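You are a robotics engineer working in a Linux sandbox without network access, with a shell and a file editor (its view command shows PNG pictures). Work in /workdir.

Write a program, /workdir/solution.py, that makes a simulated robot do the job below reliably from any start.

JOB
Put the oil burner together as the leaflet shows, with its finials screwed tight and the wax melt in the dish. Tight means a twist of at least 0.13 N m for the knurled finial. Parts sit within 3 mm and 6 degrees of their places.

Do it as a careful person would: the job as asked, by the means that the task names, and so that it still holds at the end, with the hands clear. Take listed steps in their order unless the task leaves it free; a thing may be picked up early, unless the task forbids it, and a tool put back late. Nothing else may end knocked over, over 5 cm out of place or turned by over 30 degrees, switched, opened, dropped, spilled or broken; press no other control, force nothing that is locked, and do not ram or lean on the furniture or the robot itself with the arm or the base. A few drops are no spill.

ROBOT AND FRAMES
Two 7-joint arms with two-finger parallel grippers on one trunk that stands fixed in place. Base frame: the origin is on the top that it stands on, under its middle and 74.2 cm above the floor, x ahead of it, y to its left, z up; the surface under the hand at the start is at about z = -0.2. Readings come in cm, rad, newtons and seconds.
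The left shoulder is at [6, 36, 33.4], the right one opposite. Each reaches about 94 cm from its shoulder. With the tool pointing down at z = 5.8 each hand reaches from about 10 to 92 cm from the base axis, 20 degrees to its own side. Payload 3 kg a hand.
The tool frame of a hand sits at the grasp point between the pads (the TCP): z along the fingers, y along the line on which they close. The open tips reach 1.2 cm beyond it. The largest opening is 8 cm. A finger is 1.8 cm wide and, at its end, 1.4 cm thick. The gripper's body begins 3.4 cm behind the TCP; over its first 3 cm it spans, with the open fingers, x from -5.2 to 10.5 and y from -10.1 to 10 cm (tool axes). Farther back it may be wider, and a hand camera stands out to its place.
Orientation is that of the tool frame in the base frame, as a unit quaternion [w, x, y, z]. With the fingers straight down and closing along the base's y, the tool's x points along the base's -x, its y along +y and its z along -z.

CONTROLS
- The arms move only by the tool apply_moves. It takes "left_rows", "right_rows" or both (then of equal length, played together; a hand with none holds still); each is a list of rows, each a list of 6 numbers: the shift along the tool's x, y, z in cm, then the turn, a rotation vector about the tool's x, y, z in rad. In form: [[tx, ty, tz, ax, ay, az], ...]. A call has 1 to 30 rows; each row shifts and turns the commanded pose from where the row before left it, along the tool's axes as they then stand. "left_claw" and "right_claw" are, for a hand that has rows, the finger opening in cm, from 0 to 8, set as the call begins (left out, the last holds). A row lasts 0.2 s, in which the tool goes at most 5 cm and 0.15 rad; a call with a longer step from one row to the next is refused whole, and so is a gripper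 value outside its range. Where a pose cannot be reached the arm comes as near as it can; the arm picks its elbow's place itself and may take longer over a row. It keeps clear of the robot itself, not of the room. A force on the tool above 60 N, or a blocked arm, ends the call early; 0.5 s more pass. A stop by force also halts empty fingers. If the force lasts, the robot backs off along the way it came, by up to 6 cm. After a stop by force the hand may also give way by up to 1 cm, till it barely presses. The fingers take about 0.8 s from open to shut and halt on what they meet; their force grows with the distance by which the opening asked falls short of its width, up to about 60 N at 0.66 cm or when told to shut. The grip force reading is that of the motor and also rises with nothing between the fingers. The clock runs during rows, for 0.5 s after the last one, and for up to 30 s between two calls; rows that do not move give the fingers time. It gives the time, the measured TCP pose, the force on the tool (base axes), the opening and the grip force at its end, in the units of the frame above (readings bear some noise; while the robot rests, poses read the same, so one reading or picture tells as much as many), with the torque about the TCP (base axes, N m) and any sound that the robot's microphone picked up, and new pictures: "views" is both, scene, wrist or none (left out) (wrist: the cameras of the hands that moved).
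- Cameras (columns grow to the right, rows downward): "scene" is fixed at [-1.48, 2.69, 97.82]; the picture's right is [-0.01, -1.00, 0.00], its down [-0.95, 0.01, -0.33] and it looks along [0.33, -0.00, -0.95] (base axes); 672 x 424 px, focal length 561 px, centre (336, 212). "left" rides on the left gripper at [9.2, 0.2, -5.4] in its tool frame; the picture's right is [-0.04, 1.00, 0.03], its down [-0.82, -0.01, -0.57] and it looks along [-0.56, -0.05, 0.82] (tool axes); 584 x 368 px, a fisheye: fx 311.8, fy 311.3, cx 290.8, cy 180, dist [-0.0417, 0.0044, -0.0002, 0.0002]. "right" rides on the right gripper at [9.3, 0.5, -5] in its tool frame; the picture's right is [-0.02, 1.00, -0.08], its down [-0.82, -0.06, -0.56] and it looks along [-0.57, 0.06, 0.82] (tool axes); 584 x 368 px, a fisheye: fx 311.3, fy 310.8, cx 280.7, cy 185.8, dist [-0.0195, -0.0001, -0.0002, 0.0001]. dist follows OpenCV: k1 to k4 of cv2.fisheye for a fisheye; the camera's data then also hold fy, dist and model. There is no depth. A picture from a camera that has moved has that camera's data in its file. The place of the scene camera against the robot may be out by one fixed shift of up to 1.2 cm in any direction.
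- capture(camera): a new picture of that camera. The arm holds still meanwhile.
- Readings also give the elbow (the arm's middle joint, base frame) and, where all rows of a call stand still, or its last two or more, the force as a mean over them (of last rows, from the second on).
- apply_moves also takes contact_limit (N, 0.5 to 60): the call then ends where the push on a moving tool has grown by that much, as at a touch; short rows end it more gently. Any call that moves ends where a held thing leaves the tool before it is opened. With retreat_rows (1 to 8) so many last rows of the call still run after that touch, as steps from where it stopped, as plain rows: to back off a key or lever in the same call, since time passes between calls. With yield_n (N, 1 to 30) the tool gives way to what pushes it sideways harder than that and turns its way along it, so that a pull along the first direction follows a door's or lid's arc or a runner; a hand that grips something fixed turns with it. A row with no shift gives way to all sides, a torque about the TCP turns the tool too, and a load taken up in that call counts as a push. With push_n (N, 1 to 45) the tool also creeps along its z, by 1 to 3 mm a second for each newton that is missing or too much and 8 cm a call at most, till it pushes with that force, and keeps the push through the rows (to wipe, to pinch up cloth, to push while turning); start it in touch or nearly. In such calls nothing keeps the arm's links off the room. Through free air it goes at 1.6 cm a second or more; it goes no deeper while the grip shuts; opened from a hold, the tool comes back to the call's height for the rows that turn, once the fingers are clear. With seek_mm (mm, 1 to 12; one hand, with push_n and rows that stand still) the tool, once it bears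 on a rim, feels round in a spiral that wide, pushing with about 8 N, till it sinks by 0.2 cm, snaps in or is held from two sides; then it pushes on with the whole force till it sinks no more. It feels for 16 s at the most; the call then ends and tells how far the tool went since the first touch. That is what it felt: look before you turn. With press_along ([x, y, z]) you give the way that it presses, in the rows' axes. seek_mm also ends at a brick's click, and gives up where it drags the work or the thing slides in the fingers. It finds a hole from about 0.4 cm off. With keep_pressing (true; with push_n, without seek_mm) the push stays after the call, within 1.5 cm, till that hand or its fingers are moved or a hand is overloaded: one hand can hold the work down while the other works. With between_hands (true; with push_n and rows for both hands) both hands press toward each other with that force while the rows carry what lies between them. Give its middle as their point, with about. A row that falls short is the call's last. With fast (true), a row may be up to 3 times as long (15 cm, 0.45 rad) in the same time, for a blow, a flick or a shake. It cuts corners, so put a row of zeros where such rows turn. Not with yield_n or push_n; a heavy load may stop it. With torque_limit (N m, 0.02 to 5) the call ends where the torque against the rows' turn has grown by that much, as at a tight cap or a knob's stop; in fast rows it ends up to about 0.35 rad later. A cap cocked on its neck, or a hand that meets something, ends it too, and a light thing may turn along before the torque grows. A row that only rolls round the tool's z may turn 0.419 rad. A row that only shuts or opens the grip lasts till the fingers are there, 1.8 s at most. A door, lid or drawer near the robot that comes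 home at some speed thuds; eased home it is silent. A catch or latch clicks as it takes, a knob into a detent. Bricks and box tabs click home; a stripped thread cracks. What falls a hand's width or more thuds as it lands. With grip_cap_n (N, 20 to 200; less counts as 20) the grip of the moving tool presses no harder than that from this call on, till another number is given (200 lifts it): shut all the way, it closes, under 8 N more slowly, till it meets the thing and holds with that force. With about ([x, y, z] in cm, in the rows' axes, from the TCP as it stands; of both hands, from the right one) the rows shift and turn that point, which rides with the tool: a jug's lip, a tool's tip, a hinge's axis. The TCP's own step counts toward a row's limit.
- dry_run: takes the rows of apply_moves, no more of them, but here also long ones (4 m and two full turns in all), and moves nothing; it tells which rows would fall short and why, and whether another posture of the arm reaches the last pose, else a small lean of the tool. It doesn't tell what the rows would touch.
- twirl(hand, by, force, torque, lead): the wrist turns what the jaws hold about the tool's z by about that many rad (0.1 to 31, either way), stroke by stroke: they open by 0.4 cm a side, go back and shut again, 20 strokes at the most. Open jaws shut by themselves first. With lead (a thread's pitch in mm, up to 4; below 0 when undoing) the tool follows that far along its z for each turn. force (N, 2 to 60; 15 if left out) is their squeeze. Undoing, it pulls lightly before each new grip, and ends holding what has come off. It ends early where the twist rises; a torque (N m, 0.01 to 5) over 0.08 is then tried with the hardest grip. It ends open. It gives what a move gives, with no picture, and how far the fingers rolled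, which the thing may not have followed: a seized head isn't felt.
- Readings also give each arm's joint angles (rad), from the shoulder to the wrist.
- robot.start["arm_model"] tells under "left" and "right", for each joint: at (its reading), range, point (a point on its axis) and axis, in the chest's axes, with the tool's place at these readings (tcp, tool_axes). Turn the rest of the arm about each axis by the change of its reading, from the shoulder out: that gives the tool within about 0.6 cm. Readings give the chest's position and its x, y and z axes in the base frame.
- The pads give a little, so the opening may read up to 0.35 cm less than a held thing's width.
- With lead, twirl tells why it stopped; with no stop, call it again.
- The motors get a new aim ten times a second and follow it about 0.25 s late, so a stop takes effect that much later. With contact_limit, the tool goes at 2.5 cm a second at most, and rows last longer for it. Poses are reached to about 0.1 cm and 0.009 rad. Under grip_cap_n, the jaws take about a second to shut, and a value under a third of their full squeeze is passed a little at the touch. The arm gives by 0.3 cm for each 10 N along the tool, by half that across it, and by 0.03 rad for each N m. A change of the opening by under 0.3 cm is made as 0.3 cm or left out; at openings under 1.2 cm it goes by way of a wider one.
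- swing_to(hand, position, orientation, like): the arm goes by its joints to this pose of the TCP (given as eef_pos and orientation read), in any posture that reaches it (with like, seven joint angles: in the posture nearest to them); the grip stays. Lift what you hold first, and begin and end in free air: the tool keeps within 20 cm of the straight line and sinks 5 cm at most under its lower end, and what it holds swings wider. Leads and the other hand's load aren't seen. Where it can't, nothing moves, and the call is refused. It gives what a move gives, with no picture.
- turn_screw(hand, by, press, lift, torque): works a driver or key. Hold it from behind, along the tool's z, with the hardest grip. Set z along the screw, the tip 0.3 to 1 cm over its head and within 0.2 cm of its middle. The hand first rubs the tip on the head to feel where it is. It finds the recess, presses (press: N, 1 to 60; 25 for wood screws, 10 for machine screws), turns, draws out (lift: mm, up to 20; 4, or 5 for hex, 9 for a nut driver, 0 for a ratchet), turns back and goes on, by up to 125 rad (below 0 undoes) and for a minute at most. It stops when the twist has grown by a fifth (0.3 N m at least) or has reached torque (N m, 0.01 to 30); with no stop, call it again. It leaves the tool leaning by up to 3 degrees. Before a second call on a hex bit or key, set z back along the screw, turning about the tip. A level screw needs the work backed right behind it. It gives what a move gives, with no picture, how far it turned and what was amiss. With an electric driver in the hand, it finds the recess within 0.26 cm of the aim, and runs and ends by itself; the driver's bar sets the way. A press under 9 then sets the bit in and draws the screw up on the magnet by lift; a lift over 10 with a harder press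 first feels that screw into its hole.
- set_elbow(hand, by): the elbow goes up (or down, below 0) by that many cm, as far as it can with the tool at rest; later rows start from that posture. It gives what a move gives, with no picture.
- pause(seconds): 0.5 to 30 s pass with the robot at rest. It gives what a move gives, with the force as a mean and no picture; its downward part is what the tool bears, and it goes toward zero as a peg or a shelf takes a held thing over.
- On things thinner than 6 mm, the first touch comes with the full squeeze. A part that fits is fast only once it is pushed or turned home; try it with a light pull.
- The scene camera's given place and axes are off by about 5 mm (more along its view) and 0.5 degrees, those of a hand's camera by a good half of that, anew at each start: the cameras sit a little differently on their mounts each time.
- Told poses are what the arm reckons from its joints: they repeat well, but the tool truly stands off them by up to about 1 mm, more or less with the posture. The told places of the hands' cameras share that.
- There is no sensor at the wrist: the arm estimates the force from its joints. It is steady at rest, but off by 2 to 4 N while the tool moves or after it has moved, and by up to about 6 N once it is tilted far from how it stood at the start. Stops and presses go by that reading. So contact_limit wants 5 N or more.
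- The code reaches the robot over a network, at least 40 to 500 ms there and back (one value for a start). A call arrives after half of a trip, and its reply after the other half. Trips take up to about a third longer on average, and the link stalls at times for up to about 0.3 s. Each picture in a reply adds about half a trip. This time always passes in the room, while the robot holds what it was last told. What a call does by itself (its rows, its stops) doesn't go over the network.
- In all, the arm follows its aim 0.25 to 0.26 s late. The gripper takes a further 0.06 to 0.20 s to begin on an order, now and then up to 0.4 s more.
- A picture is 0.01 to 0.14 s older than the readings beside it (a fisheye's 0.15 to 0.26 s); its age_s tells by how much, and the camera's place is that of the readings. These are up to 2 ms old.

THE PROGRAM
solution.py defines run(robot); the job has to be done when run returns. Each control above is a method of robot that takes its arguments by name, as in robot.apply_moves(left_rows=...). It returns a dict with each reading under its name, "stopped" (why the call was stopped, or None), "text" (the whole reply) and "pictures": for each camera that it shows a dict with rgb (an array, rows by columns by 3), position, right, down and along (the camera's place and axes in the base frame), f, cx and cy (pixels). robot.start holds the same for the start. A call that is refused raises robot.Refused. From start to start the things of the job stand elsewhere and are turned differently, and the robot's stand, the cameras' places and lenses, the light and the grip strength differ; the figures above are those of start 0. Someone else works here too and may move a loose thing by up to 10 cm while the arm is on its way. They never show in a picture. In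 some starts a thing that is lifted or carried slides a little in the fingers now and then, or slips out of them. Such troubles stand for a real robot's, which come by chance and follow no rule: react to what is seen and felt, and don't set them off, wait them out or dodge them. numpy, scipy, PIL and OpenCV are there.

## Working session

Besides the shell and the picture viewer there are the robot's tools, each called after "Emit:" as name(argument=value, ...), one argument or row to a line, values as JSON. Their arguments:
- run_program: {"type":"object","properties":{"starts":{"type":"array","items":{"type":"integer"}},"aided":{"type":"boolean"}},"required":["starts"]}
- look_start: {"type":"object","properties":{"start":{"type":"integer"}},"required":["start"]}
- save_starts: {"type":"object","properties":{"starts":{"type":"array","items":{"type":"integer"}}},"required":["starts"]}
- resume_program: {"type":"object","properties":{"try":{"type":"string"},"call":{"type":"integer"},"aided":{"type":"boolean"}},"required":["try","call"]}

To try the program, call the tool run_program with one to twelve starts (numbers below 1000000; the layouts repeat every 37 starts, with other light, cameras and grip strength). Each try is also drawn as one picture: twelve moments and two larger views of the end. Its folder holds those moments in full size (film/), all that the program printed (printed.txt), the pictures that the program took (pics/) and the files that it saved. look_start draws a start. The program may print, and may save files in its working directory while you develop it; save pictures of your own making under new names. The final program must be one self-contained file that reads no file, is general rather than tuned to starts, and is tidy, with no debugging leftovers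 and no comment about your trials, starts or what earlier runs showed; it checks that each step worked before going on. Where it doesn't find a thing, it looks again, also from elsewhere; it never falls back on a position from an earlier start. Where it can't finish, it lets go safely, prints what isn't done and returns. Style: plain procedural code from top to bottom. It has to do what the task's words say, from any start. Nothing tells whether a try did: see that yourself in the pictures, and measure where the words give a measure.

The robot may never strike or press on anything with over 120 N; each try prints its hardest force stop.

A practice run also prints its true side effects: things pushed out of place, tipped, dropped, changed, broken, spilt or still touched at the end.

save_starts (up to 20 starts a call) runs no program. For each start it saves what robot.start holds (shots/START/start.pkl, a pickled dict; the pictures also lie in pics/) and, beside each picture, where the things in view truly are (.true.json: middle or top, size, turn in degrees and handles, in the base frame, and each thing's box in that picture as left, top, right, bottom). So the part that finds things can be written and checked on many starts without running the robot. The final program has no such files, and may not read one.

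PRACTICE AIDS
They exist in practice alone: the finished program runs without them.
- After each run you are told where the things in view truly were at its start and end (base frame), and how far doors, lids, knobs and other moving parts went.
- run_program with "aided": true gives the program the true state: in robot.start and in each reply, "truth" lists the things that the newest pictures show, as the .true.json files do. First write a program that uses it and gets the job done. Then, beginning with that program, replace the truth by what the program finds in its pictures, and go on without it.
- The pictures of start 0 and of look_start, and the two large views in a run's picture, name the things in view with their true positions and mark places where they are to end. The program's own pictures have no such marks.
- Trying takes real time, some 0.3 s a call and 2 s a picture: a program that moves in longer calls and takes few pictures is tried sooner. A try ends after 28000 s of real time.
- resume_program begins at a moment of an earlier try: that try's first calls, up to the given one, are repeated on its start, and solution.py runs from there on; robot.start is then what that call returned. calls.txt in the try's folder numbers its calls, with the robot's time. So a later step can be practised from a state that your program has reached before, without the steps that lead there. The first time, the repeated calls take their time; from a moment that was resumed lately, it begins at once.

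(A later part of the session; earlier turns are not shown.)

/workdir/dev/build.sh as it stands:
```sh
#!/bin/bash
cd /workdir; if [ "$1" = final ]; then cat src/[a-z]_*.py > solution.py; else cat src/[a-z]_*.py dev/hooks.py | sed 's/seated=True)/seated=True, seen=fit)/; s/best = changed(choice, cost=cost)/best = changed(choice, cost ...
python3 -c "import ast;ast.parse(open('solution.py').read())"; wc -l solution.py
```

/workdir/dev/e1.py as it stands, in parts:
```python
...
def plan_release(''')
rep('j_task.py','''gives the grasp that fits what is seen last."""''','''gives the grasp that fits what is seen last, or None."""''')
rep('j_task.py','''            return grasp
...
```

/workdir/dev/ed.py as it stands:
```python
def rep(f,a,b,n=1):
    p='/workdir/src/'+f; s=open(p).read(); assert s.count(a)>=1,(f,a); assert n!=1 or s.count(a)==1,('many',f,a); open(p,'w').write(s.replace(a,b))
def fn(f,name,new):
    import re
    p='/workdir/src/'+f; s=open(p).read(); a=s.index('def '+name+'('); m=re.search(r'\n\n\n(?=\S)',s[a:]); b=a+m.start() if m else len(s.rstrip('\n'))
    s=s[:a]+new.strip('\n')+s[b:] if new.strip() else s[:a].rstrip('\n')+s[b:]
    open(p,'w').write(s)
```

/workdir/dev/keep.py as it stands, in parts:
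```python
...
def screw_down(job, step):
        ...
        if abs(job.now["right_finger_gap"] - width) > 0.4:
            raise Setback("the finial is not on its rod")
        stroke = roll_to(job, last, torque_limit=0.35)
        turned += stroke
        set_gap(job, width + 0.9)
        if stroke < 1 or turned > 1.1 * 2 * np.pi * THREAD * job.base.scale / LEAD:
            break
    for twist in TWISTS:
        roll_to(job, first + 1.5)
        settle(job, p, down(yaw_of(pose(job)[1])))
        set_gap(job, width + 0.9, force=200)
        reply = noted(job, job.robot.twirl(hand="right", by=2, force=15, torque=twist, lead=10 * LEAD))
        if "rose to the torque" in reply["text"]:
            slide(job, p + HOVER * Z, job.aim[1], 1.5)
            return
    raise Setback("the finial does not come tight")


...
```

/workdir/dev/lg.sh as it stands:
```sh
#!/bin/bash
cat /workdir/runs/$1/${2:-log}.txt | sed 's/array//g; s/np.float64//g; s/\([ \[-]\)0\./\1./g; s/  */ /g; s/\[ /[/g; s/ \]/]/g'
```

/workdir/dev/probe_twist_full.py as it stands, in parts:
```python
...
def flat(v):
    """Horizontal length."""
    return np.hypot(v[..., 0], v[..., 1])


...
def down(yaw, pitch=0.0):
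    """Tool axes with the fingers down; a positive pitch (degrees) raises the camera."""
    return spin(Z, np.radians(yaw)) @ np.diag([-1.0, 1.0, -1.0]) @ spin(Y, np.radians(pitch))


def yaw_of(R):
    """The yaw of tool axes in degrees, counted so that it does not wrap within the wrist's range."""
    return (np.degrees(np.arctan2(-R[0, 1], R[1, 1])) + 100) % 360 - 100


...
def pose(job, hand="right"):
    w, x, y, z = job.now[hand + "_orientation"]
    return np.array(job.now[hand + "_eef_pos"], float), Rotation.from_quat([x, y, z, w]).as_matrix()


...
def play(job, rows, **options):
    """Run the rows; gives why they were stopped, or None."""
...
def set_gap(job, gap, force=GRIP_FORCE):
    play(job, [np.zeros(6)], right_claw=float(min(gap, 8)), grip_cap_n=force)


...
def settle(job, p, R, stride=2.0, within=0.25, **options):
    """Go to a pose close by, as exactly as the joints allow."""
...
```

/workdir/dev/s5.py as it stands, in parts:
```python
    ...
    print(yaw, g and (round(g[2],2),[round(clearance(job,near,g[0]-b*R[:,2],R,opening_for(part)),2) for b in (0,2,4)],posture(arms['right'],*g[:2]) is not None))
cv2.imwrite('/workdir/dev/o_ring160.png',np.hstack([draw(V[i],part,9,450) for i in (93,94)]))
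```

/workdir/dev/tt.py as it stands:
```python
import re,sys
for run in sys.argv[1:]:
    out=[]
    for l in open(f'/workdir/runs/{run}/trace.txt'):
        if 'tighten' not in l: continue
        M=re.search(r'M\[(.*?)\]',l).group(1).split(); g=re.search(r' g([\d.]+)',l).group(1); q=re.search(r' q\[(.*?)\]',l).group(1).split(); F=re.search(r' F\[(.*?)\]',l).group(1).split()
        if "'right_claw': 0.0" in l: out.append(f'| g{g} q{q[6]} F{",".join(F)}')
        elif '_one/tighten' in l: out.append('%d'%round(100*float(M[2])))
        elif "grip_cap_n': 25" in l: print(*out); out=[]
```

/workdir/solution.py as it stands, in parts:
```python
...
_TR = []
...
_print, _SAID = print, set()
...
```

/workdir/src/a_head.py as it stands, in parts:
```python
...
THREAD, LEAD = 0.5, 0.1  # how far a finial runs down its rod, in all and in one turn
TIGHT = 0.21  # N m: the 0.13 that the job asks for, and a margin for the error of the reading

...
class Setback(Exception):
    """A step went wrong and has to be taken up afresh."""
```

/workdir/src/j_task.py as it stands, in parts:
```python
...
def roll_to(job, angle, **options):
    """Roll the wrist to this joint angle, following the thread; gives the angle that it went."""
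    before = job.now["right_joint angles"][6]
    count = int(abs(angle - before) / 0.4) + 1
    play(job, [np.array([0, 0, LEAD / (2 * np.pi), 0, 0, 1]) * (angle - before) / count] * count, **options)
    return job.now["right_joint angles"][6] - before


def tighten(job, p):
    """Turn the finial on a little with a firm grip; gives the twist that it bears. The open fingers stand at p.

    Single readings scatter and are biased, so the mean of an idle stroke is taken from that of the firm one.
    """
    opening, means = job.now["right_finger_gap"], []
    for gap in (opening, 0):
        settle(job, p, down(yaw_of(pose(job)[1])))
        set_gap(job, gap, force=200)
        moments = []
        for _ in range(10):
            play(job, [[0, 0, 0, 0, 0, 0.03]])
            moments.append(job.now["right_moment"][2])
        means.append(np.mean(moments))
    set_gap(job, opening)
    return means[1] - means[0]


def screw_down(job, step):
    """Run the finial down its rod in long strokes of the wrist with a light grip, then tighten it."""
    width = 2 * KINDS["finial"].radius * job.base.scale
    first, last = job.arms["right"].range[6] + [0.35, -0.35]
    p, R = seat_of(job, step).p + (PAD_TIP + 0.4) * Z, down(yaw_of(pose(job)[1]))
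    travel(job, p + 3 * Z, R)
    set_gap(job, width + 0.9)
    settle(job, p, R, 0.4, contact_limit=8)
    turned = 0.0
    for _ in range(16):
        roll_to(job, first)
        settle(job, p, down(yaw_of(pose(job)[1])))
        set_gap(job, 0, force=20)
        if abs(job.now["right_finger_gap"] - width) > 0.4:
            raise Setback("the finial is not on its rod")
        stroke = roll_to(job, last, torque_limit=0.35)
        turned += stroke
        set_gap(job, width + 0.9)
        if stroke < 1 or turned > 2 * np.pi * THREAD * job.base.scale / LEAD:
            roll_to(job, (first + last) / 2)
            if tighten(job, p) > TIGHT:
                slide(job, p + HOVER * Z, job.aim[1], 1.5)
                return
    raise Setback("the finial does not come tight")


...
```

```bash
cd /workdir/dev; cat > /tmp/e.py <<'E'
import sys; sys.path.insert(0,'/workdir/dev')
from ed import *
fn('j_task.py','tighten','''def tighten(job, p):
    """Turn the finial on with a firm grip till it resists; gives whether it did. The open fingers stand at p.

    Single readings scatter and are biased, so a running mean is set against the mean of an idle stroke.
    """
    def nudge():
        play(job, [[0, 0, 0, 0, 0, 0.045]])
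        return job.now["right_moment"][2]

    opening = job.now["right_finger_gap"]
    idle = np.mean([nudge() for _ in range(10)])
    settle(job, p, down(yaw_of(pose(job)[1])))
    set_gap(job, 0, force=200)
    twists = [nudge() - idle for _ in range(5)]
    while np.mean(twists[-5:]) < TIGHT and len(twists) < 17:
        twists.append(nudge() - idle)
    set_gap(job, opening)
    return np.mean(twists[-5:]) >= TIGHT
''')
rep('j_task.py','''            roll_to(job, (first + last) / 2)
            if tighten(job, p) > TIGHT:
''','''            roll_to(job, first + 1.5)
            if all(tighten(job, p) for _ in range(2)):
''')
rep('j_task.py','with a light grip, then tighten it."""','with a light grip, then tighten it twice."""')
rep('a_head.py','TIGHT = 0.21 ','TIGHT = 0.19 ')
E
cat ed.py; python3 /tmp/e.py; cat > stress.py <<'E'

# ---- DEV stress test of the thread
_tighten = tighten
def _yaw(job, p):
    play(job, [np.zeros(6)], views="wrist")
    return ([t['yaw'] for t in job.now['truth'] if 'finial' in t['name'] and flat(t['centre'] - p) < 1] + [np.nan])[0]
_OUT = []
def tighten(job, p):
    a = _yaw(job, p); n = len(_TR); t = _tighten(job, p)
    _OUT.append(f"{'T' if t else '-'}{len(_TR) - n - 13}/{(a - _yaw(job, p) + 180) % 360 - 180:.0f}" + ('CRACK' if any('heard' in l for l in _TR[n:]) else ''))
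    return t
_do_step = do_step
def do_step(job, step):
    if len(job.fitted) >= 10: raise Setback('enough')
    _do_step(job, step)
    if _OUT: _print(' '.join(_OUT)); _OUT.clear()
E
./build.sh; cat stress.py >> ../solution.py; sed -n '/^def tighten/,/^# ----/p' ../src/j_task.py; grep -o '"right": {"at.\{0,330\}' probe_twist_full.py | cut -c1-330
```

```text
def rep(f,a,b,n=1):
    p='/workdir/src/'+f; s=open(p).read(); assert s.count(a)>=1,(f,a); assert n!=1 or s.count(a)==1,('many',f,a); open(p,'w').write(s.replace(a,b))
def fn(f,name,new):
    import re
    p='/workdir/src/'+f; s=open(p).read(); a=s.index('def '+name+'('); m=re.search(r'\n\n\n(?=\S)',s[a:]); b=a+m.start() if m else len(s.rstrip('\n'))
    s=s[:a]+new.strip('\n')+s[b:] if new.strip() else s[:a].rstrip('\n')+s[b:]
    open(p,'w').write(s)
1792 solution.py
def tighten(job, p):
    """Turn the finial on with a firm grip till it resists; gives whether it did. The open fingers stand at p.

    Single readings scatter and are biased, so a running mean is set against the mean of an idle stroke.
    """
    def nudge():
        play(job, [[0, 0, 0, 0, 0, 0.045]])
        return job.now["right_moment"][2]

    opening = job.now["right_finger_gap"]
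    idle = np.mean([nudge() for _ in range(10)])
    settle(job, p, down(yaw_of(pose(job)[1])))
    set_gap(job, 0, force=200)
    twists = [nudge() - idle for _ in range(5)]
    while np.mean(twists[-5:]) < TIGHT and len(twists) < 17:
        twists.append(nudge() - idle)
    set_gap(job, opening)
    return np.mean(twists[-5:]) >= TIGHT


def screw_down(job, step):
    """Run the finial down its rod in long strokes of the wrist with a light grip, then tighten it twice."""
    width = 2 * KINDS["finial"].radius * job.base.scale
    first, last = job.arms["right"].range[6] + [0.35, -0.35]
    p, R = seat_of(job, step).p + (PAD_TIP + 0.4) * Z, down(yaw_of(pose(job)[1]))
    travel(job, p + 3 * Z, R)
    set_gap(job, width + 0.9)
    settle(job, p, R, 0.4, contact_limit=8)
    turned = 0.0
    for _ in range(16):
        roll_to(job, first)
        settle(job, p, down(yaw_of(pose(job)[1])))
        set_gap(job, 0, force=20)
        if abs(job.now["right_finger_gap"] - width) > 0.4:
            raise Setback("the finial is not on its rod")
        stroke = roll_to(job, last, torque_limit=0.35)
        turned += stroke
        set_gap(job, width + 0.9)
        if stroke < 1 or turned > 2 * np.pi * THREAD * job.base.scale / LEAD:
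            roll_to(job, first + 1.5)
            if all(tighten(job, p) for _ in range(2)):
                slide(job, p + HOVER * Z, job.aim[1], 1.5)
                return
    raise Setback("the finial does not come tight")


# ---------------------------------------------------------------- the job
"right": {"at": [0.42429, 0.15743, 0.07802, 1.98339, -0.01449, 1.00147, 0.51016], "range": [[-2.86234, 2.86234], [-1.72788, 1.72788], [-2.86234, 2.86234], [0.10472, 3.03687], [-2.86234, 2.86234], [-0.57596, 3.12414], [-3.64774, 2.07694]], "point": [[6.0, -36.0, 0.0], [6.0, -36.0, 0.0], [10.51, -33.96, 31.21], [17.65, -30.03, 29.
```

Emit:
run_program(
  starts=[128,129,140,121,174,133],
  aided=true,
)

```text
start 128: the program ran to its end; ended at 1199 s after 732 calls; force stops 0; side effects: none; picture: runs/043_start128/film.png
truly, at the start (base frame, cm): candle cup middle [12.0, 8.6, 0.7], turned 92.0 degrees; pink tea light middle [19.7, -7.8, 1.3], turned 78.0 degrees; glass wind shield middle [47.9, -22.8, 2.4], turned -28.0 degrees; brass dish ring middle [35.9, 34.2, 1.8], turned -109.0 degrees; wooden column middle [24.2, 27.3, 4.2], turned 74.0 degrees; wooden column middle [23.3, 33.7, 4.2], turned -142.0 degrees; wooden column middle [22.1, 36.8, 4.2], turned 141.0 degrees; ceramic dish middle [32.5, -10.9, 1.7], turned -123.0 degrees; lavender wax melt middle [37.0, -22.5, 0.7], turned -2.0 degrees; knurled finial middle [18.4, -22.0, 0.9], turned 74.0 degrees; knurled finial middle [33.2, 2.7, 1.7], turned 35.0 degrees; knurled finial middle [38.4, 7.6, 1.7], turned 88.0 degrees; deodorant can middle [23.6, 58.9, 8.2], turned 65.0 degrees; oil burner leaflet middle [56.0, 19.1, 13.2], turned -91.0 degrees; blue t-shirt middle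 [41.4, 62.4, 2.7], its own corners (two of the hem, then the upper outer ends) [[35.0, 63.9, 0.1], [38.2, 55.3, 0.1], [41.3, 52.7, 0.0], [36.6, 70.4, 0.0]], the middle of its top edge [51.4, 60.7, 0.1], 20% lying open; cleanser dispenser middle [62.0, -17.3, 8.8], turned 36.0 degrees
truly, at the end (base frame, cm): pink tea light middle [28.4, 15.0, 4.0], turned 98.0 degrees; glass wind shield middle [28.5, 15.1, 4.8], turned 74.0 degrees; brass dish ring middle [29.4, 15.1, 9.4], turned -88.0 degrees; wooden column middle [32.8, 15.2, 5.7], turned -1.0 degrees; wooden column middle [26.1, 18.8, 5.7], turned 169.0 degrees; wooden column middle [26.3, 11.2, 5.7], turned -176.0 degrees; ceramic dish middle [32.5, -10.9, 1.7], turned -123.0 degrees; lavender wax melt middle [37.0, -22.5, 0.7], turned -2.0 degrees; knurled finial middle [26.4, 11.2, 10.6], turned 62.0 degrees; knurled finial middle [26.1, 18.7, 10.6], turned 65.0 degrees; knurled finial middle [32.8, 15.1, 10.6], turned 74.0 degrees; marble burner base middle [28.4, 15.0, 5.6], turned -88.0 degrees; green work board middle [31.7, 15.1, 1.0], turned -88.0 degrees; blue t-shirt middle [41.4, 62.4, 2.7], its own corners (two of the hem, then the upper outer ends) [[35.0, 63.9, 0.1], [38.2, 55.3, 0.1], [41.3, 52.7, 0.0], [36.6, 70.4, 0.0]], the middle of its top edge [51.4, 60.7, 0.1], 20% lying open; oil burner leaflet middle [56.0, 19.1, 13.2], turned -91.0 degrees; deodorant can middle [23.6, 58.9, 8.2], turned 65.0 degrees
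truly, parts that move: clothes peg jaw turns from 0 (shut) to 21 (open) degrees: -0 at the start, -0 to -0 on the way, -0 at the end
-17/12 -17/9 T16/4 T8/1
T10/7 T7/3
T12/5 T9/1
Stopped: enough. Not done: dish, melt
fitted 10 clock 1198.8 cpu 59

start 129: the program ran to its end; ended at 1187 s after 642 calls; force stops 0; side effects: none; picture: runs/043_start129/film.png
truly, at the start (base frame, cm): candle cup middle [31.6, -21.1, 1.5], turned -94.0 degrees; pink tea light middle [14.5, 13.4, 0.6], turned -163.0 degrees; glass wind shield middle [39.8, -11.2, 3.3], turned -41.0 degrees; brass dish ring middle [36.3, 23.8, 1.8], turned 89.0 degrees; wooden column middle [24.3, 17.1, 4.2], turned -65.0 degrees; wooden column middle [25.7, 21.4, 4.2], turned -135.0 degrees; wooden column middle [23.4, 29.3, 4.2], turned -52.0 degrees; ceramic dish middle [20.7, -21.7, 1.6], turned 67.0 degrees; lavender wax melt middle [43.6, -16.6, 1.5], turned -22.0 degrees; knurled finial middle [27.7, -34.4, 0.8], turned 50.0 degrees; knurled finial middle [47.2, -2.4, 0.7], turned -107.0 degrees; knurled finial middle [18.4, -34.3, 0.8], turned -30.0 degrees; wrapped toilet roll middle [51.5, -37.5, 4.8], turned -162.0 degrees; oil burner leaflet middle [58.2, 5.6, 13.1], turned -85.0 degrees; sealed shampoo bottle middle [32.8, -46.8, 7.6], turned 150.0 degrees; green work board middle [31.9, 4.5, 0.9], turned -88.0 degrees
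truly, at the end (base frame, cm): candle cup middle [28.6, 4.5, 3.0], turned -112.0 degrees; pink tea light middle [28.6, 4.6, 4.0], turned 139.0 degrees; glass wind shield middle [28.7, 4.5, 4.8], turned -69.0 degrees; brass dish ring middle [28.2, 3.7, 9.5], turned 152.0 degrees; wooden column middle [33.1, 4.6, 5.7], turned -13.0 degrees; wooden column middle [26.3, 8.3, 5.7], turned -126.0 degrees; wooden column middle [26.5, 0.5, 5.7], turned -89.0 degrees; ceramic dish middle [20.7, -21.6, 1.6], turned 67.0 degrees; lavender wax melt middle [43.6, -16.6, 1.5], turned -22.0 degrees; knurled finial middle [33.1, 4.6, 10.7], turned -17.0 degrees; knurled finial middle [26.5, 0.5, 10.7], turned 93.0 degrees; knurled finial middle [26.3, 8.3, 10.7], turned -72.0 degrees; marble burner base middle [28.6, 4.5, 5.6], turned -88.0 degrees; green work board middle [32.0, 4.6, 0.9], turned -88.0 degrees; oil burner leaflet middle [58.2, 5.6, 13.1], turned -85.0 degrees; blue t-shirt middle [41.7, 51.8, 2.6], its own corners (two of the hem, then the upper outer ends) [[35.4, 53.4, 0.0], [38.5, 44.8, 0.0], [41.7, 42.2, -0.1], [37.0, 59.9, -0.1]], the middle of its top edge [51.8, 50.1, 0.0], 20% lying open
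T11/8 T9/3
finial: the arm does not reach the finial this way
T5/11 T6/5
T10/4 T8/2
Stopped: enough. Not done: dish, melt
fitted 10 clock 1186.9 cpu 61

start 140: the program ran to its end; ended at 1051 s after 782 calls; force stops 0; side effects: none; picture: runs/043_start140/film.png
truly, at the start (base frame, cm): candle cup middle [19.1, -12.5, 0.8], turned -17.0 degrees; glass wind shield middle [29.6, -15.9, 2.5], turned -143.0 degrees; brass dish ring middle [34.9, 24.8, 1.1], turned 85.0 degrees; wooden column middle [23.4, 20.1, 3.5], turned 129.0 degrees; wooden column middle [21.2, 25.6, 3.5], turned -178.0 degrees; wooden column middle [24.9, 30.7, 3.5], turned 94.0 degrees; ceramic dish middle [18.2, -32.0, 0.1], turned 141.0 degrees; lavender wax melt middle [42.0, -22.1, 0.0], turned -178.0 degrees; knurled finial middle [28.6, -11.0, 1.0], turned -53.0 degrees; knurled finial middle [26.6, -30.4, 0.1], turned 139.0 degrees; knurled finial middle [34.5, -0.1, 1.0], turned -130.0 degrees; oil burner leaflet middle [53.9, 6.5, 12.4], turned -93.0 degrees; clothes peg jaw middle [79.4, -28.9, 10.7], turned to -0.0 degrees (shut 0.0, open 21.0); clothes peg middle [78.8, -29.5, 10.6], turned 137.0 degrees; deodorant can middle [56.0, -32.5, 7.4], turned -165.0 degrees; blue t-shirt middle [43.8, 52.1, 1.9], its own corners (two of the hem, then the upper outer ends) [[37.7, 54.4, -0.7], [39.7, 45.5, -0.7], [42.5, 42.5, -0.8], [40.1, 60.7, -0.8]], the middle of its top edge [53.5, 49.1, -0.7], 20% lying open
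truly, at the end (base frame, cm): candle cup middle [25.0, 6.7, 2.3], turned -53.0 degrees; pink tea light middle [25.1, 6.7, 3.3], turned 113.0 degrees; glass wind shield middle [25.0, 6.7, 4.0], turned 162.0 degrees; brass dish ring middle [24.4, 5.9, 8.6], turned 145.0 degrees; wooden column middle [29.4, 6.3, 5.0], turned 154.0 degrees; wooden column middle [23.2, 10.7, 5.0], turned 137.0 degrees; wooden column middle [22.4, 3.1, 5.0], turned 52.0 degrees; lavender wax melt middle [42.0, -22.1, 0.0], turned -178.0 degrees; knurled finial middle [23.2, 10.7, 9.9], turned -34.0 degrees; knurled finial middle [22.4, 3.1, 9.9], turned 150.0 degrees; knurled finial middle [29.3, 6.3, 9.9], turned -126.0 degrees; marble burner base middle [25.0, 6.7, 4.9], turned -96.0 degrees; green work board middle [28.2, 6.4, 0.2], turned -95.0 degrees; oil burner leaflet middle [53.9, 6.5, 12.4], turned -93.0 degrees; blue t-shirt middle [43.8, 52.1, 1.9], its own corners (two of the hem, then the upper outer ends) [[37.7, 54.4, -0.7], [39.7, 45.5, -0.7], [42.5, 42.5, -0.8], [40.1, 60.7, -0.8]], the middle of its top edge [53.5, 49.1, -0.7], 20% lying open
truly, parts that move: clothes peg jaw turns from 0 (shut) to 21 (open) degrees: -0 at the start, -0 to -0 on the way, -0 at the end
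shield: the fingers missed the shield
-17/43 -17/44 T5/12 T9/5
-17/43 T16/37 T6/13
-17/43 -18/46 T5/9 T10/6
Stopped: enough. Not done: dish, melt
fitted 10 clock 1051.4 cpu 47

start 121: the program ran to its end; ended at 1005 s after 669 calls; force stops 0; side effects: none; picture: runs/043_start121/film.png
truly, at the start (base frame, cm): candle cup middle [14.9, 6.6, 0.7], turned -163.0 degrees; pink tea light middle [19.5, -18.0, 1.1], turned 157.0 degrees; glass wind shield middle [31.4, -8.7, 2.9], turned 64.0 degrees; brass dish ring middle [33.2, 23.2, 1.4], turned -87.0 degrees; wooden column middle [21.3, 16.8, 3.9], turned 137.0 degrees; wooden column middle [19.3, 23.3, 3.9], turned 164.0 degrees; wooden column middle [19.5, 27.9, 3.9], turned -112.0 degrees; ceramic dish middle [40.8, -28.0, 0.9], turned -176.0 degrees; lavender wax melt middle [24.1, -35.4, 0.2], turned 169.0 degrees; knurled finial middle [38.8, -3.0, 1.3], turned 103.0 degrees; knurled finial middle [41.3, -21.7, 1.3], turned -43.0 degrees; knurled finial middle [39.2, -6.3, 1.3], turned -4.0 degrees; oil burner leaflet middle [55.3, 4.4, 12.6], turned -92.0 degrees; blue t-shirt middle [39.9, 50.6, 2.1], its own corners (two of the hem, then the upper outer ends) [[33.6, 52.3, -0.5], [36.6, 43.6, -0.5], [39.6, 40.9, -0.6], [35.5, 58.8, -0.6]], the middle of its top edge [49.9, 48.6, -0.5], 20% lying open; spray bottle trigger middle [62.3, -29.9, 21.9], turned to -0.0 degrees (shut 0.0, open 20.0); green work board middle [28.9, 3.6, 0.5], turned -89.0 degrees
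truly, at the end (base frame, cm): candle cup middle [25.4, 3.6, 2.7], turned 169.0 degrees; pink tea light middle [25.4, 3.6, 3.7], turned 148.0 degrees; glass wind shield middle [25.4, 3.6, 4.5], turned 54.0 degrees; brass dish ring middle [26.4, 3.6, 9.4], turned -90.0 degrees; wooden column middle [30.1, 3.6, 5.5], turned 137.0 degrees; wooden column middle [23.1, 7.6, 5.5], turned 153.0 degrees; wooden column middle [23.1, -0.4, 5.5], turned -32.0 degrees; ceramic dish middle [40.8, -28.1, 0.9], turned -176.0 degrees; knurled finial middle [23.1, 7.6, 10.6], turned 131.0 degrees; knurled finial middle [30.0, 3.6, 10.6], turned 58.0 degrees; knurled finial middle [23.1, -0.4, 10.6], turned 94.0 degrees; marble burner base middle [25.4, 3.6, 5.4], turned -90.0 degrees; green work board middle [28.9, 3.6, 0.5], turned -90.0 degrees; oil burner leaflet middle [55.3, 4.4, 12.6], turned -92.0 degrees; blue t-shirt middle [39.9, 50.6, 2.1], its own corners (two of the hem, then the upper outer ends) [[33.6, 52.3, -0.5], [36.6, 43.6, -0.5], [39.6, 40.9, -0.6], [35.5, 58.8, -0.6]], the middle of its top edge [49.9, 48.6, -0.5], 20% lying open
truly, parts that move: spray bottle trigger turns from 0 (shut) to 20 (open) degrees: -0 at the start, -0 to -0 on the way, -0 at the end
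-17/45 T5/10 T5/4
T5/10 T5/11
-17/43 T5/7 T5/11
Stopped: enough. Not done: dish, melt
fitted 10 clock 1004.4 cpu 47

start 174: the program ran to its end; ended at 1083 s after 869 calls; force stops 0; side effects: none; picture: runs/043_start174/film.png
truly, at the start (base frame, cm): candle cup middle [16.9, 7.7, 0.8], turned -151.0 degrees; pink tea light middle [12.5, -5.9, 0.7], turned -114.0 degrees; glass wind shield middle [40.1, 7.3, 3.3], turned 89.0 degrees; brass dish ring middle [36.4, 22.4, 1.9], turned -89.0 degrees; wooden column middle [26.1, 15.8, 4.2], turned 69.0 degrees; wooden column middle [25.8, 21.0, 4.2], turned -56.0 degrees; wooden column middle [26.7, 24.8, 4.2], turned -122.0 degrees; ceramic dish middle [11.5, -22.6, 0.9], turned 75.0 degrees; lavender wax melt middle [26.3, -22.7, 1.6], turned -28.0 degrees; knurled finial middle [39.6, -9.5, 1.8], turned -23.0 degrees; knurled finial middle [42.6, -4.1, 1.8], turned -106.0 degrees; knurled finial middle [32.7, -17.3, 1.8], turned 85.0 degrees; oil burner leaflet middle [57.3, 1.7, 13.2], turned -90.0 degrees; green work board middle [31.8, 3.5, 1.0], turned -90.0 degrees; marble burner base middle [28.5, 3.5, 5.6], turned -90.0 degrees; blue t-shirt middle [43.3, 50.4, 2.7], its own corners (two of the hem, then the upper outer ends) [[37.0, 52.2, 0.1], [39.9, 43.5, 0.1], [42.9, 40.8, 0.0], [39.0, 58.6, 0.0]], the middle of its top edge [53.3, 48.3, 0.1], 20% lying open
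truly, at the end (base frame, cm): candle cup middle [28.6, 3.7, 3.1], turned 37.0 degrees; pink tea light middle [28.6, 3.7, 4.0], turned -126.0 degrees; glass wind shield middle [28.6, 3.7, 4.8], turned 127.0 degrees; brass dish ring middle [28.1, 2.9, 9.4], turned 149.0 degrees; wooden column middle [33.0, 3.7, 5.7], turned 92.0 degrees; wooden column middle [26.5, 7.5, 5.7], turned -138.0 degrees; wooden column middle [26.4, 0.0, 5.7], turned -164.0 degrees; ceramic dish middle [11.5, -22.6, 0.9], turned 75.0 degrees; lavender wax melt middle [26.3, -22.6, 1.6], turned -28.0 degrees; knurled finial middle [26.5, 7.5, 10.6], turned -124.0 degrees; knurled finial middle [33.0, 3.6, 10.6], turned 159.0 degrees; knurled finial middle [26.4, -0.1, 10.6], turned -50.0 degrees; marble burner base middle [28.6, 3.7, 5.6], turned -91.0 degrees; green work board middle [31.9, 3.7, 1.0], turned -90.0 degrees; oil burner leaflet middle [57.3, 1.7, 13.2], turned -90.0 degrees; blue t-shirt middle [43.3, 50.4, 2.7], its own corners (two of the hem, then the upper outer ends) [[37.0, 52.2, 0.1], [39.9, 43.5, 0.1], [42.9, 40.8, 0.0], [39.0, 58.6, 0.0]], the middle of its top edge [53.3, 48.3, 0.1], 20% lying open
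-17/44 -18/44 -17/44 T5/9 T5/9
-18/45 -17/44 -17/43 T5/11 T6/1
-18/44 -17/43 T5/4 T5/8
Stopped: enough. Not done: dish, melt
fitted 10 clock 1083.1 cpu 44

start 133: the program ran to its end; ended at 1528 s after 844 calls; force stops 0; side effects: none; picture: runs/043_start133/film.png
truly, at the start (base frame, cm): candle cup middle [32.2, -16.3, 0.8], turned -53.0 degrees; pink tea light middle [20.3, -15.6, -0.1], turned 120.0 degrees; glass wind shield middle [41.9, -13.6, 2.5], turned -92.0 degrees; brass dish ring middle [38.4, 14.7, 1.1], turned 98.0 degrees; wooden column middle [27.7, 8.8, 3.5], turned -93.0 degrees; wooden column middle [26.4, 15.5, 3.5], turned 48.0 degrees; wooden column middle [26.6, 19.6, 3.5], turned -130.0 degrees; ceramic dish middle [40.0, -43.5, 0.1], turned -54.0 degrees; lavender wax melt middle [37.6, -21.1, 0.8], turned -133.0 degrees; knurled finial middle [54.0, -28.6, 0.1], turned -10.0 degrees; knurled finial middle [20.7, -35.5, 0.1], turned -51.0 degrees; knurled finial middle [27.8, -30.8, 1.0], turned 32.0 degrees; sealed water bottle middle [66.6, 27.7, 9.8], turned -1.0 degrees; oil burner leaflet middle [63.5, -3.5, 12.3], turned -86.0 degrees; blue t-shirt middle [43.1, 43.1, 1.9], its own corners (two of the hem, then the upper outer ends) [[36.7, 44.5, -0.8], [40.1, 35.9, -0.8], [43.3, 33.4, -0.8], [38.1, 51.0, -0.8]], the middle of its top edge [53.1, 41.6, -0.7], 20% lying open; green work board middle [34.7, -4.5, 0.2], turned -86.0 degrees
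truly, at the end (base frame, cm): candle cup middle [31.4, -4.7, 2.3], turned -30.0 degrees; pink tea light middle [31.4, -4.7, 3.3], turned 113.0 degrees; glass wind shield middle [31.4, -4.6, 4.0], turned -98.0 degrees; brass dish ring middle [30.9, -5.5, 8.7], turned 153.0 degrees; wooden column middle [35.8, -4.4, 5.0], turned 158.0 degrees; wooden column middle [28.9, -0.9, 5.0], turned 89.0 degrees; wooden column middle [29.4, -8.6, 5.0], turned -95.0 degrees; ceramic dish middle [40.0, -43.5, 0.1], turned -54.0 degrees; lavender wax melt middle [37.7, -21.1, 0.8], turned -133.0 degrees; knurled finial middle [35.8, -4.4, 9.9], turned 6.0 degrees; knurled finial middle [29.4, -8.6, 9.9], turned -57.0 degrees; knurled finial middle [29.0, -1.0, 9.9], turned 0.0 degrees; marble burner base middle [31.4, -4.7, 4.9], turned -87.0 degrees; green work board middle [34.7, -4.5, 0.2], turned -86.0 degrees; oil burner leaflet middle [63.5, -3.5, 12.3], turned -86.0 degrees
truly, parts that move: clothes peg jaw turns from 0 (shut) to 21 (open) degrees: -0 at the start, -0 to -0 on the way, -0 at the end
-17/24 T5/1 -17/4 T5/-1 T13/2
finial: the finial slipped out of the fingers
-17/45 T10/4 T15/5
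-17/45 T5/1 T5/2
Stopped: enough. Not done: dish, melt
fitted 10 clock 1527.3 cpu 60
```

```bash
cd /workdir; sed -i "s/elif '_one\/tighten' in l/elif 'nudge' in l/; s/if 'tighten' not in l: continue/if 'tighten' not in l and 'nudge' not in l: continue/" dev/tt.py; for s in 133 128 174; do python3 dev/tt.py 043_start$s; echo; done; dev/lg.sh 043_start133 | grep -n -B6 -A12 "SETBACK" | cut -c1-200 | tail -30
```

```text
12 25 11 8 6 13 24 23 21 35 | g1.77 q-1.46 F-4.2,-2.4,1.3 32 31 32 24 33 25 26 41 31 34 28 30 29 30 29 24 18
18 5 -5 -1 3 10 18 1 3 17 | g1.87 q-1.48 F-1.3,0.,2.3 37 15 38 27 15
9 19 20 17 5 8 6 9 19 -7 | g1.85 q-0.91 F-2.3,0.7,1. 36 28 33 28 5 17 20 20 13 9 -7 -21 4 29 25 29 38
0 -7 -11 -16 0 10 23 24 20 21 | g1.87 q-1.28 F-1.9,-1.1,-0.4 36 42 28 24 5
14 5 12 20 26 38 9 11 9 7 | g1.9 q-0.71 F-0.7,-0.6,0.1 22 32 30 23 6 15 15 12 31 39 56 60
18 6 10 24 19 21 21 21 17 26 | g1.87 q-1.43 F-3.2,0.1,-0.8 15 6 14 15 19 14 9 5 13 14 -6 -12 2 3 8 0 3
10 10 15 28 21 18 8 10 14 9 | g1.87 q-1.26 F-2.6,-3.1,0.1 11 15 -4 -7 2 17 37 43 45 49
30 28 22 23 28 25 14 31 32 20 | g1.87 q-0.39 F-0.8,0.7,1.5 26 11 8 19 26 16 50 48 38 33 44 42 41 45 56
18 27 29 36 27 23 29 32 31 32 | g1.87 q-1.35 F-0.7,0.8,0.5 6 4 2 6 15 14 0 -2 -3 -13 -7 -16 -17 6 6 -2 -5
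10 13 13 30 32 15 11 18 13 19 | g1.9 q-1.35 F-2.5,0.3,0.6 33 40 48 40 33
17 14 9 -5 16 5 14 9 7 2 | g1.87 q-0.66 F-1.2,1.4,1.3 36 38 28 34 30

-8 0 -16 -16 1 -10 -13 2 -14 -7 | g1.83 q-1.44 F-0.8,-1.6,-1.4 6 16 4 -6 12 -6 1 -9 -15 -6 -23 -13 -14 -1 7 18 18
-11 -10 -7 4 -4 2 -9 -11 -6 -9 | g1.86 q-1.11 F-0.6,0.2,-1.9 5 -4 -5 -1 4 -7 -34 4 25 13 16 5 -7 -2 24 -5 8
6 0 -8 -17 -4 10 -8 -16 -15 -12 | g1.83 q-1.12 F0.8,-1.3,-1.5 4 -1 -13 15 -6 -17 2 -6 -9 -6 -17 0 17 32 14 1
4 -16 -7 -9 -20 -7 -16 -16 -5 -3 | g1.83 q-0.04 F0.6,0.2,-1.8 -4 -29 -19 1 16 9 5 17
-3 -12 -5 -14 -19 -18 -7 -9 -13 -13 | g1.8 q-1.25 F0.1,-1.3,-0.1 -8 -26 -14 -11 -2 15 3 6 15 36
-9 -24 -10 -12 -17 -6 -13 -8 -1 -16 | g1.8 q-0.42 F-1.7,-0.7,-2. -7 -24 6 3 -10 36 33
-9 -10 -14 -14 5 4 -14 -24 -12 8 | g1.86 q-1.37 F-1.1,-1.5,-2.6 -32 1 -6 -21 -18 -19 2 4 12 19 37
-3 -12 -10 -15 -13 -18 -9 -14 7 -4 | g1.83 q-0.49 F0.4,0.3,-2.8 -4 -3 -12 -22 -14 -6 24 30 29

14 8 5 17 17 7 6 8 17 -2 | g1.82 q-1.16 F1.5,-1.2,-1.2 9 -2 16 18 8 18 10 23 6 7 6 -9 -4 10 -3 1 22
15 -7 -1 27 18 7 10 12 11 11 | g1.86 q-1.19 F0.4,1.3,1.7 -3 9 5 9 12 -4 14 6 2 8 12 23 11 4 4 10 19
14 10 20 7 20 11 15 -4 0 15 | g1.82 q-1.19 F1.3,1.2,1.5 10 27 6 6 21 20 16 16 17 19 7 13 11 10 22 17 21
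20 7 7 4 20 17 23 8 7 27 | g1.82 q-1.38 F0.8,1.2,0.7 33 42 38 57 43
15 10 21 13 22 23 17 18 27 13 | g1.76 q-0.72 F1.6,0.3,-0.6 48 83 78 87 68
16 15 -4 8 11 15 2 25 7 13 | g1.73 q-1.19 F-0.6,0.3,-0.7 3 9 0 27 10 0 18 7 21 16 11 12 1 16 4 13 26
12 24 6 30 10 15 40 8 7 22 | g1.76 q-1.2 F-0.2,0.4,-0.1 17 23 7 24 26 33 9 16 7 -3 4 3 16 18 7 7 17
5 16 -2 15 15 11 24 10 13 0 | g1.82 q-1.18 F0.8,0.8,0.2 17 9 7 16 13 23 12 20 19 20 10 2 33 26 18 13 29
22 11 -2 30 6 14 19 17 29 10 | g1.73 q-1.16 F0.4,0.6,-0.3 64 68 80 93 93
7 28 10 18 13 22 12 25 3 21 | g1.82 q-0.53 F2.7,1.4,-0.4 47 46 22 33 45
26 24 39 7 13 6 13 15 9 34 | g1.79 q-1.3 F1.1,0.,-2.1 10 37 9 15 13 25 7 9 18 32 18 21 24 23 28 33 6
13 38 9 31 39 15 8 18 12 8 | g1.82 q-1.32 F-0.8,1.5,-0.8 25 7 7 10 12 12 8 22 15 31 25 21 5 14 5 12 13
8 11 8 23 8 22 4 36 21 5 | g1.82 q-1.31 F-0.8,0.8,0. 33 72 59 42 51
12 9 8 6 18 12 4 3 16 2 | g1.82 q-0.65 F0.4,2.5,0.3 47 65 64 78 71

131- melt[37.68 -21.06 .72] t0 c0.96 e0.86 err[.08 .04 -.08] T0 
132- finial[20.76 -35.51 .07] t0 c0.95 e0.71 err[.06 -.01 -.03] T0 
133- finial[29.09 -30.47 .9] t0 c0.95 e0.70 err[-.01 -.07 -.1] T0
134-907 sight #56 finial[29.12 -30.51 .9] t0 c0.82 e0.74 err[.02 -.11 -.1] T0
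135-913 sight #57 finial[34.73 -27.75 .9] t0 c0.73 e0.67 err[.03 .05 -.1] T0
136-917 sight #58 finial[34.72 -27.77 .9] t0 c0.83 e0.75 err[.02 .03 -.1] T0
137-917 GRASP finial[34.72 -27.76 .9] t0 c0.83 e0.71 err[.02 .04 -.1] T0 direct True room 1.50 tilt 10.00 cost .68
138-926 held 1.90 finial[34.72 -27.73 .91] t0 c0.83 e0.71 err[.02 -.03 -.09] T0
139-934 grip #59 [. . .] [. . .] finial[28.9 -.89 12.36] t0 c0.83 e0.71 err[. .01 -.04] T0
140-934 base True [.02 -.02 .] .70
--
155-1217 lower .03
156-1222 ASIDE finial[44.64 -15.49 .9] t0 c0.90 e0.71 err[.04 -.09 -.1] T0
157-1228 sight #65 finial[44.64 -15.44 .9] t0 c0.81 e0.68 err[.04 -.04 -.1] T0
158-1232 sight #66 finial[44.66 -15.39 .9] t0 c0.80 e0.70 err[.06 .01 -.1] T0
159-1232 GRASP finial[44.66 -15.41 .9] t0 c0.86 e0.69 err[.06 -.01 -.1] T0 direct True room 1.50 tilt .00 cost .17
160-1241 held 1.82 finial[44.61 -15.35 .9] t0 c0.86 e0.69 err[.01 .05 -.1] T0
161:1245 SETBACK play the finial slipped out of the fingers
162-1246 stop [44.68 -15.38 8.06] [-.7, .9, -.6] [] []
163-1281 stock #73 [31.39 -4.62 1.33] .98 [-.06 -.07 -.45 -. . -.] 
164- dish[39.98 -43.47 .02] t0 c0.96 e0.70 err[-.02 .03 -.08] T0 
165- melt[37.67 -21.05 .72] t0 c0.96 e0.86 err[-.03 .05 -.08] T0 
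166- finial[44.76 -15.55 .9] t0 c0.95 e0.66 err[.06 -.05 -.1] T0
167-1292 sight #73 finial[44.75 -15.5 .9] t0 c0.70 e0.75 err[.05 -. -.1] T0
168-1297 sight #74 finial[44.79 -15.49 .9] t0 c0.73 e0.81 err[.09 .01 -.1] T0
169-1297 GRASP finial[44.78 -15.48 .9] t0 c0.76 e0.76 err[.08 .02 -.1] T0 direct True room 1.50 tilt .00 cost .15
170-1306 held 1.87 finial[44.79 -15.47 .89] t0 c0.76 e0.76 err[.09 .03 -.11] T0
171-1313 grip #75 [. . .] [. . .] finial[29.38 -8.62 12.52] t0 c0.76 e0.76 err[-.02 -.02 -.08] T0
172-1313 base True [.03 .01 .] .68
173-1318 stop [29.39 -8.63 10.8] [-2.4, -.6, .1] ['contact_limit'] []
```

```bash
cd /workdir; n=$(grep -n "grip_cap_n': 200" runs/043_start133/trace.txt | sed -n 9p | cut -d: -f1); sed -n "$((n-16)),$((n+42))p" runs/043_start133/trace.txt | sed 's/array//g; s/np.float64//g; s/\([ \[-]\)0\./\1./g; s/  */ /g; s/\[ /[/g; s/ \]/]/g; s/<listcomp>//; s/1\[\. \. \. \. \. \.04\] {}//' | cut -c1-170
```

```text
681 1408.6 screw_down/set_gap 1[. . . . . .] {'right_claw': .0, 'grip_cap_n': 20} p[29.45 -8.61 10.36] q[.5 -.02 .37 2.85 .02 .31 -3.32] F[-1.6 1.1 .2] M[-.26 -.18 .18] g
682 1412.3 screw_down/roll_to 13[. . .08 . . 5.05] {'torque_limit': .35} p[29.45 -8.6 10.31] q[.38 -.02 .48 2.85 .01 .31 1.74] F[-.6 1.3 .6] M[-.14 -.07 .21] g1.9 []
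683 1413.7 screw_down/set_gap 1[. . . . . .] {'right_claw': 2.8223254242606663, 'grip_cap_n': 25} p[29.45 -8.6 10.31] q[.39 -.02 .48 2.85 .01 .3 1.74] F[-.6 1.3 .4] M[-.1
684 1416.5 screw_down/roll_to 9[. . -.06 . . -3.54] {} p[29.46 -8.57 10.32] q[.46 -.02 .41 2.85 .02 .31 -1.8] F[-1.8 .7 1.7] M[-.12 -.09 .13] g2.81 []
685 1417.8 tighten/_yaw 1[. . . . . .] {'views': 'wrist'} p[29.46 -8.58 10.33] q[.46 -.02 .41 2.85 .02 .31 -1.8] F[-1.6 .7 1.7] M[-.11 -.08 .13] g2.81 []
686 1419.2 tighten/nudge  p[29.47 -8.58 10.32] q[.46 -.02 .41 2.85 .02 .31 -1.75] F[-1.9 1.2 .5] M[-.19 -.17 .18] g2.81 []
687 1420.4 tighten/nudge  p[29.47 -8.58 10.32] q[.46 -.02 .41 2.85 .02 .31 -1.71] F[-.8 1. -.5] M[-.17 -.06 .27] g2.81 []
688 1421.6 tighten/nudge  p[29.47 -8.58 10.32] q[.46 -.02 .41 2.85 .02 .31 -1.67] F[-.6 -.8 .6] M[.06 .09 .29] g2.81 []
689 1422.8 tighten/nudge  p[29.47 -8.58 10.31] q[.46 -.02 .41 2.85 .02 .31 -1.62] F[-1.1 .4 -.1] M[-.15 .07 .36] g2.81 []
690 1424.0 tighten/nudge  p[29.47 -8.59 10.36] q[.46 -.02 .41 2.85 .02 .31 -1.58] F[-1.1 .5 .7] M[.01 -.02 .27] g2.81 []
691 1425.2 tighten/nudge  p[29.47 -8.59 10.36] q[.45 -.02 .41 2.85 .02 .31 -1.53] F[.1 1.3 .2] M[-.31 .05 .23] g2.81 []
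692 1426.5 tighten/nudge  p[29.47 -8.59 10.35] q[.45 -.02 .41 2.85 .02 .31 -1.49] F[-.7 .7 .2] M[-.2 .09 .29] g2.81 []
693 1427.8 tighten/nudge  p[29.47 -8.59 10.35] q[.45 -.02 .41 2.85 .02 .31 -1.44] F[-1.3 1.7 .7] M[-.32 .07 .32] g2.81 []
694 1429.0 tighten/nudge  p[29.47 -8.59 10.34] q[.45 -.02 .42 2.85 .02 .31 -1.4] F[-1.2 .5 .8] M[-.06 -.11 .31] g2.81 []
695 1430.2 tighten/nudge  p[29.47 -8.59 10.34] q[.45 -.02 .42 2.85 .02 .31 -1.35] F[-2.2 1.2 .4] M[-.15 -.33 .32] g2.81 []
696 1431.5 tighten/settle 1[-.01 .04 -.04 . -. .] {} p[29.38 -8.64 10.45] q[.45 -.02 .42 2.85 .03 .31 -1.36] F[-1.8 .8 -.2] M[-.03 -.27 .27] g2.81 []
697 1433.0 tighten/set_gap 1[. . . . . .] {'right_claw': .0, 'grip_cap_n': 200} p[29.4 -8.63 10.45] q[.45 -.02 .42 2.85 .02 .3 -1.35] F[-.7 .8 .5] M[. -.25 .12] g1.87 []
698 1434.3 tighten/nudge  p[29.4 -8.63 10.45] q[.45 -.02 .42 2.85 .02 .3 -1.3] F[-1.4 1.1 .8] M[-.17 -.22 .06] g1.87 []
699 1435.7 tighten/nudge  p[29.4 -8.63 10.45] q[.45 -.02 .42 2.85 .02 .3 -1.26] F[-1.8 1.4 .5] M[-.15 -.14 .04] g1.87 []
700 1436.8 tighten/nudge  p[29.4 -8.63 10.44] q[.45 -.02 .42 2.85 .02 .3 -1.21] F[-1.3 2. -.3] M[-.24 . .02] g1.87 []
701 1438.1 tighten/nudge  p[29.4 -8.63 10.44] q[.45 -.02 .42 2.85 .02 .3 -1.16] F[-1.6 .7 .2] M[-.29 -.11 .06] g1.87 []
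702 1439.4 tighten/nudge  p[29.4 -8.63 10.44] q[.45 -.02 .43 2.85 .02 .3 -1.13] F[-1.5 1. .5] M[-.29 -.06 .15] g1.87 []
703 1440.6 tighten/nudge  p[29.4 -8.62 10.44] q[.45 -.02 .43 2.85 .02 .3 -1.08] F[-1.6 1. .2] M[-.27 -.13 .14] g1.87 []
704 1441.9 tighten/nudge  p[29.4 -8.62 10.44] q[.44 -.02 .43 2.85 .02 .3 -1.03] F[-1.1 1.6 -.5] M[-.24 -.28 .] g1.87 []
705 1443.2 tighten/nudge  p[29.4 -8.62 10.44] q[.44 -.02 .43 2.85 .02 .3 -.99] F[-1.3 1.4 .3] M[-.32 -.16 -.02] g1.87 []
706 1444.3 tighten/nudge  p[29.4 -8.62 10.44] q[.44 -.02 .43 2.85 .02 .3 -.94] F[-1.2 .7 .] M[-.21 -.06 -.03] g1.87 []
707 1445.5 tighten/nudge  p[29.4 -8.62 10.44] q[.44 -.02 .43 2.85 .02 .3 -.9] F[-1.5 .3 .] M[-.12 -.2 -.13] g1.87 []
708 1446.9 tighten/nudge  p[29.4 -8.62 10.44] q[.44 -.02 .43 2.85 .02 .31 -.85] F[-1.7 .2 .9] M[-.12 -.11 -.07] g1.87 []
709 1448.1 tighten/nudge  p[29.4 -8.62 10.44] q[.44 -.02 .43 2.85 .02 .31 -.8] F[-1.5 . 1.1] M[-.11 .06 -.16] g1.87 []
710 1449.4 tighten/nudge  p[29.4 -8.62 10.44] q[.44 -.02 .43 2.85 .02 .31 -.76] F[-.6 .2 1.1] M[-.04 .2 -.17] g1.87 []
711 1450.6 tighten/nudge  p[29.4 -8.62 10.44] q[.43 -.02 .44 2.85 .02 .31 -.72] F[-1.5 .5 .4] M[-.09 .02 .06] g1.87 []
712 1451.8 tighten/nudge  p[29.4 -8.62 10.44] q[.43 -.02 .44 2.85 .02 .31 -.67] F[-.2 1. -.1] M[-.14 .05 .06] g1.87 []
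713 1453.0 tighten/nudge  p[29.41 -8.62 10.44] q[.43 -.02 .44 2.85 .02 .31 -.62] F[-.4 1.1 .2] M[-.18 .03 -.02] g1.87 []
714 1454.3 tighten/nudge  p[29.41 -8.62 10.43] q[.43 -.02 .44 2.85 .02 .31 -.58] F[-1.2 1.5 -.7] M[-.22 .02 -.05] g1.87 []
715 1456.3 tighten/set_gap 1[. . . . . .] {'right_claw': 2.81, 'grip_cap_n': 25} p[29.41 -8.62 10.43] q[.43 -.02 .44 2.85 .02 .31 -.58] F[-1.1 1.6 -.8] M[-.25 .05 -.06] g
716 1457.4 tighten/_yaw 1[. . . . . .] {'views': 'wrist'} p[29.4 -8.62 10.43] q[.43 -.02 .44 2.85 .02 .31 -.58] F[-1.1 1.6 -.8] M[-.24 .05 -.05] g2.78 []
717 1460.1 screw_down/roll_to 7[. . -.04 . . -2.72] {} p[29.39 -8.6 10.43] q[.51 -.02 .36 2.85 .02 .3 -3.31] F[-1.5 1.4 .3] M[-.22 .01 .07] g2.78 []
718 1461.5 screw_down/settle 1[.03 .02 .08 . -. -.01] {} p[29.41 -8.6 10.38] q[.51 -.02 .36 2.85 .04 .31 -3.32] F[-1.4 1.3 .8] M[-.24 .03 .02] g2.78 []
719 1463.9 screw_down/set_gap 1[. . . . . .] {'right_claw': .0, 'grip_cap_n': 20} p[29.42 -8.59 10.39] q[.51 -.02 .36 2.85 .04 .31 -3.32] F[-1.3 1.1 .8] M[-.25 .02 .02] g
720 1465.6 screw_down/roll_to 13[. . .08 . . 5.05] {'torque_limit': .35} p[29.45 -8.63 10.38] q[.49 -.02 .38 2.85 .03 .3 -2.54] F[-.1 .5 1.1] M[-.36 -.18 .15] g1.82 [] ST
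721 1467.0 screw_down/set_gap 1[. . . . . .] {'right_claw': 2.8223254242606663, 'grip_cap_n': 25} p[29.45 -8.63 10.37] q[.49 -.02 .38 2.85 .03 .31 -2.53] F[.1 1.1 1.1] M[
722 1468.4 screw_down/roll_to 2[. . .01 . . .74] {} p[29.43 -8.63 10.38] q[.47 -.02 .4 2.85 .02 .3 -1.79] F[-.8 .7 -.3] M[-.14 -.03 .06] g2.78 []
723 1469.7 tighten/_yaw 1[. . . . . .] {'views': 'wrist'} p[29.43 -8.63 10.38] q[.47 -.02 .4 2.85 .02 .3 -1.79] F[-1. .8 -.3] M[-.17 -.03 .09] g2.78 []
724 1471.2 tighten/nudge  p[29.43 -8.63 10.38] q[.47 -.02 .4 2.85 .02 .3 -1.75] F[-.9 1.2 .2] M[-.22 .07 .1] g2.78 []
725 1472.4 tighten/nudge  p[29.43 -8.63 10.37] q[.47 -.02 .4 2.85 .02 .3 -1.7] F[-.4 1.6 -.6] M[-.19 .05 .13] g2.78 []
726 1473.7 tighten/nudge  p[29.43 -8.62 10.37] q[.47 -.02 .4 2.85 .02 .3 -1.66] F[-.5 1.8 .6] M[-.26 .03 .13] g2.78 []
727 1474.9 tighten/nudge  p[29.42 -8.62 10.36] q[.47 -.02 .4 2.85 .02 .3 -1.61] F[-.5 1. .8] M[-.17 .01 .3] g2.78 []
728 1476.1 tighten/nudge  p[29.42 -8.62 10.36] q[.47 -.02 .4 2.85 .02 .3 -1.56] F[-.7 .7 1.3] M[-.1 .02 .32] g2.78 []
729 1477.5 tighten/nudge  p[29.42 -8.62 10.36] q[.47 -.02 .4 2.85 .02 .3 -1.52] F[-.9 1.3 1.2] M[-.33 -.1 .15] g2.78 []
730 1478.8 tighten/nudge  p[29.42 -8.61 10.35] q[.46 -.02 .41 2.85 .02 .3 -1.47] F[-1.1 2. .] M[-.3 -.07 .11] g2.78 []
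731 1480.1 tighten/nudge  p[29.42 -8.61 10.35] q[.46 -.02 .41 2.85 .02 .3 -1.43] F[-.6 .9 -.4] M[-.19 -.07 .18] g2.78 []
732 1481.3 tighten/nudge  p[29.42 -8.61 10.34] q[.46 -.02 .41 2.85 .02 .3 -1.38] F[-.6 -1. .6] M[-.04 -.06 .13] g2.78 []
733 1482.5 tighten/nudge  p[29.42 -8.61 10.34] q[.46 -.02 .41 2.85 .02 .3 -1.34] F[-2.2 .1 1.3] M[-.04 -.35 .19] g2.78 []
734 1483.8 tighten/settle 1[-.01 -.01 -.03 -. . -.] {} p[29.42 -8.61 10.43] q[.46 -.02 .41 2.85 .03 .32 -1.35] F[-2.1 .9 .6] M[-.2 -.41 .25] g2.78 []
735 1485.5 tighten/set_gap 1[. . . . . .] {'right_claw': .0, 'grip_cap_n': 200} p[29.42 -8.61 10.43] q[.46 -.02 .41 2.85 .03 .32 -1.35] F[-2.5 .3 .6] M[-.06 -.45 .25] g1.
736 1486.9 tighten/nudge  p[29.41 -8.6 10.43] q[.46 -.02 .41 2.85 .04 .32 -1.31] F[-2. .9 .2] M[-.22 -.26 .33] g1.9 []
737 1488.1 tighten/nudge  p[29.41 -8.6 10.43] q[.46 -.02 .41 2.85 .04 .31 -1.27] F[-1.8 1.3 -.4] M[-.26 -.17 .4] g1.87 []
738 1489.4 tighten/nudge  p[29.41 -8.6 10.42] q[.46 -.02 .41 2.85 .04 .31 -1.22] F[-1.6 .9 -.4] M[-.24 -.19 .48] g1.87 []
739 1490.7 tighten/nudge  p[29.41 -8.59 10.42] q[.46 -.02 .41 2.85 .04 .31 -1.18] F[-1.4 .7 .6] M[-.14 -.09 .4] g1.87 []
```

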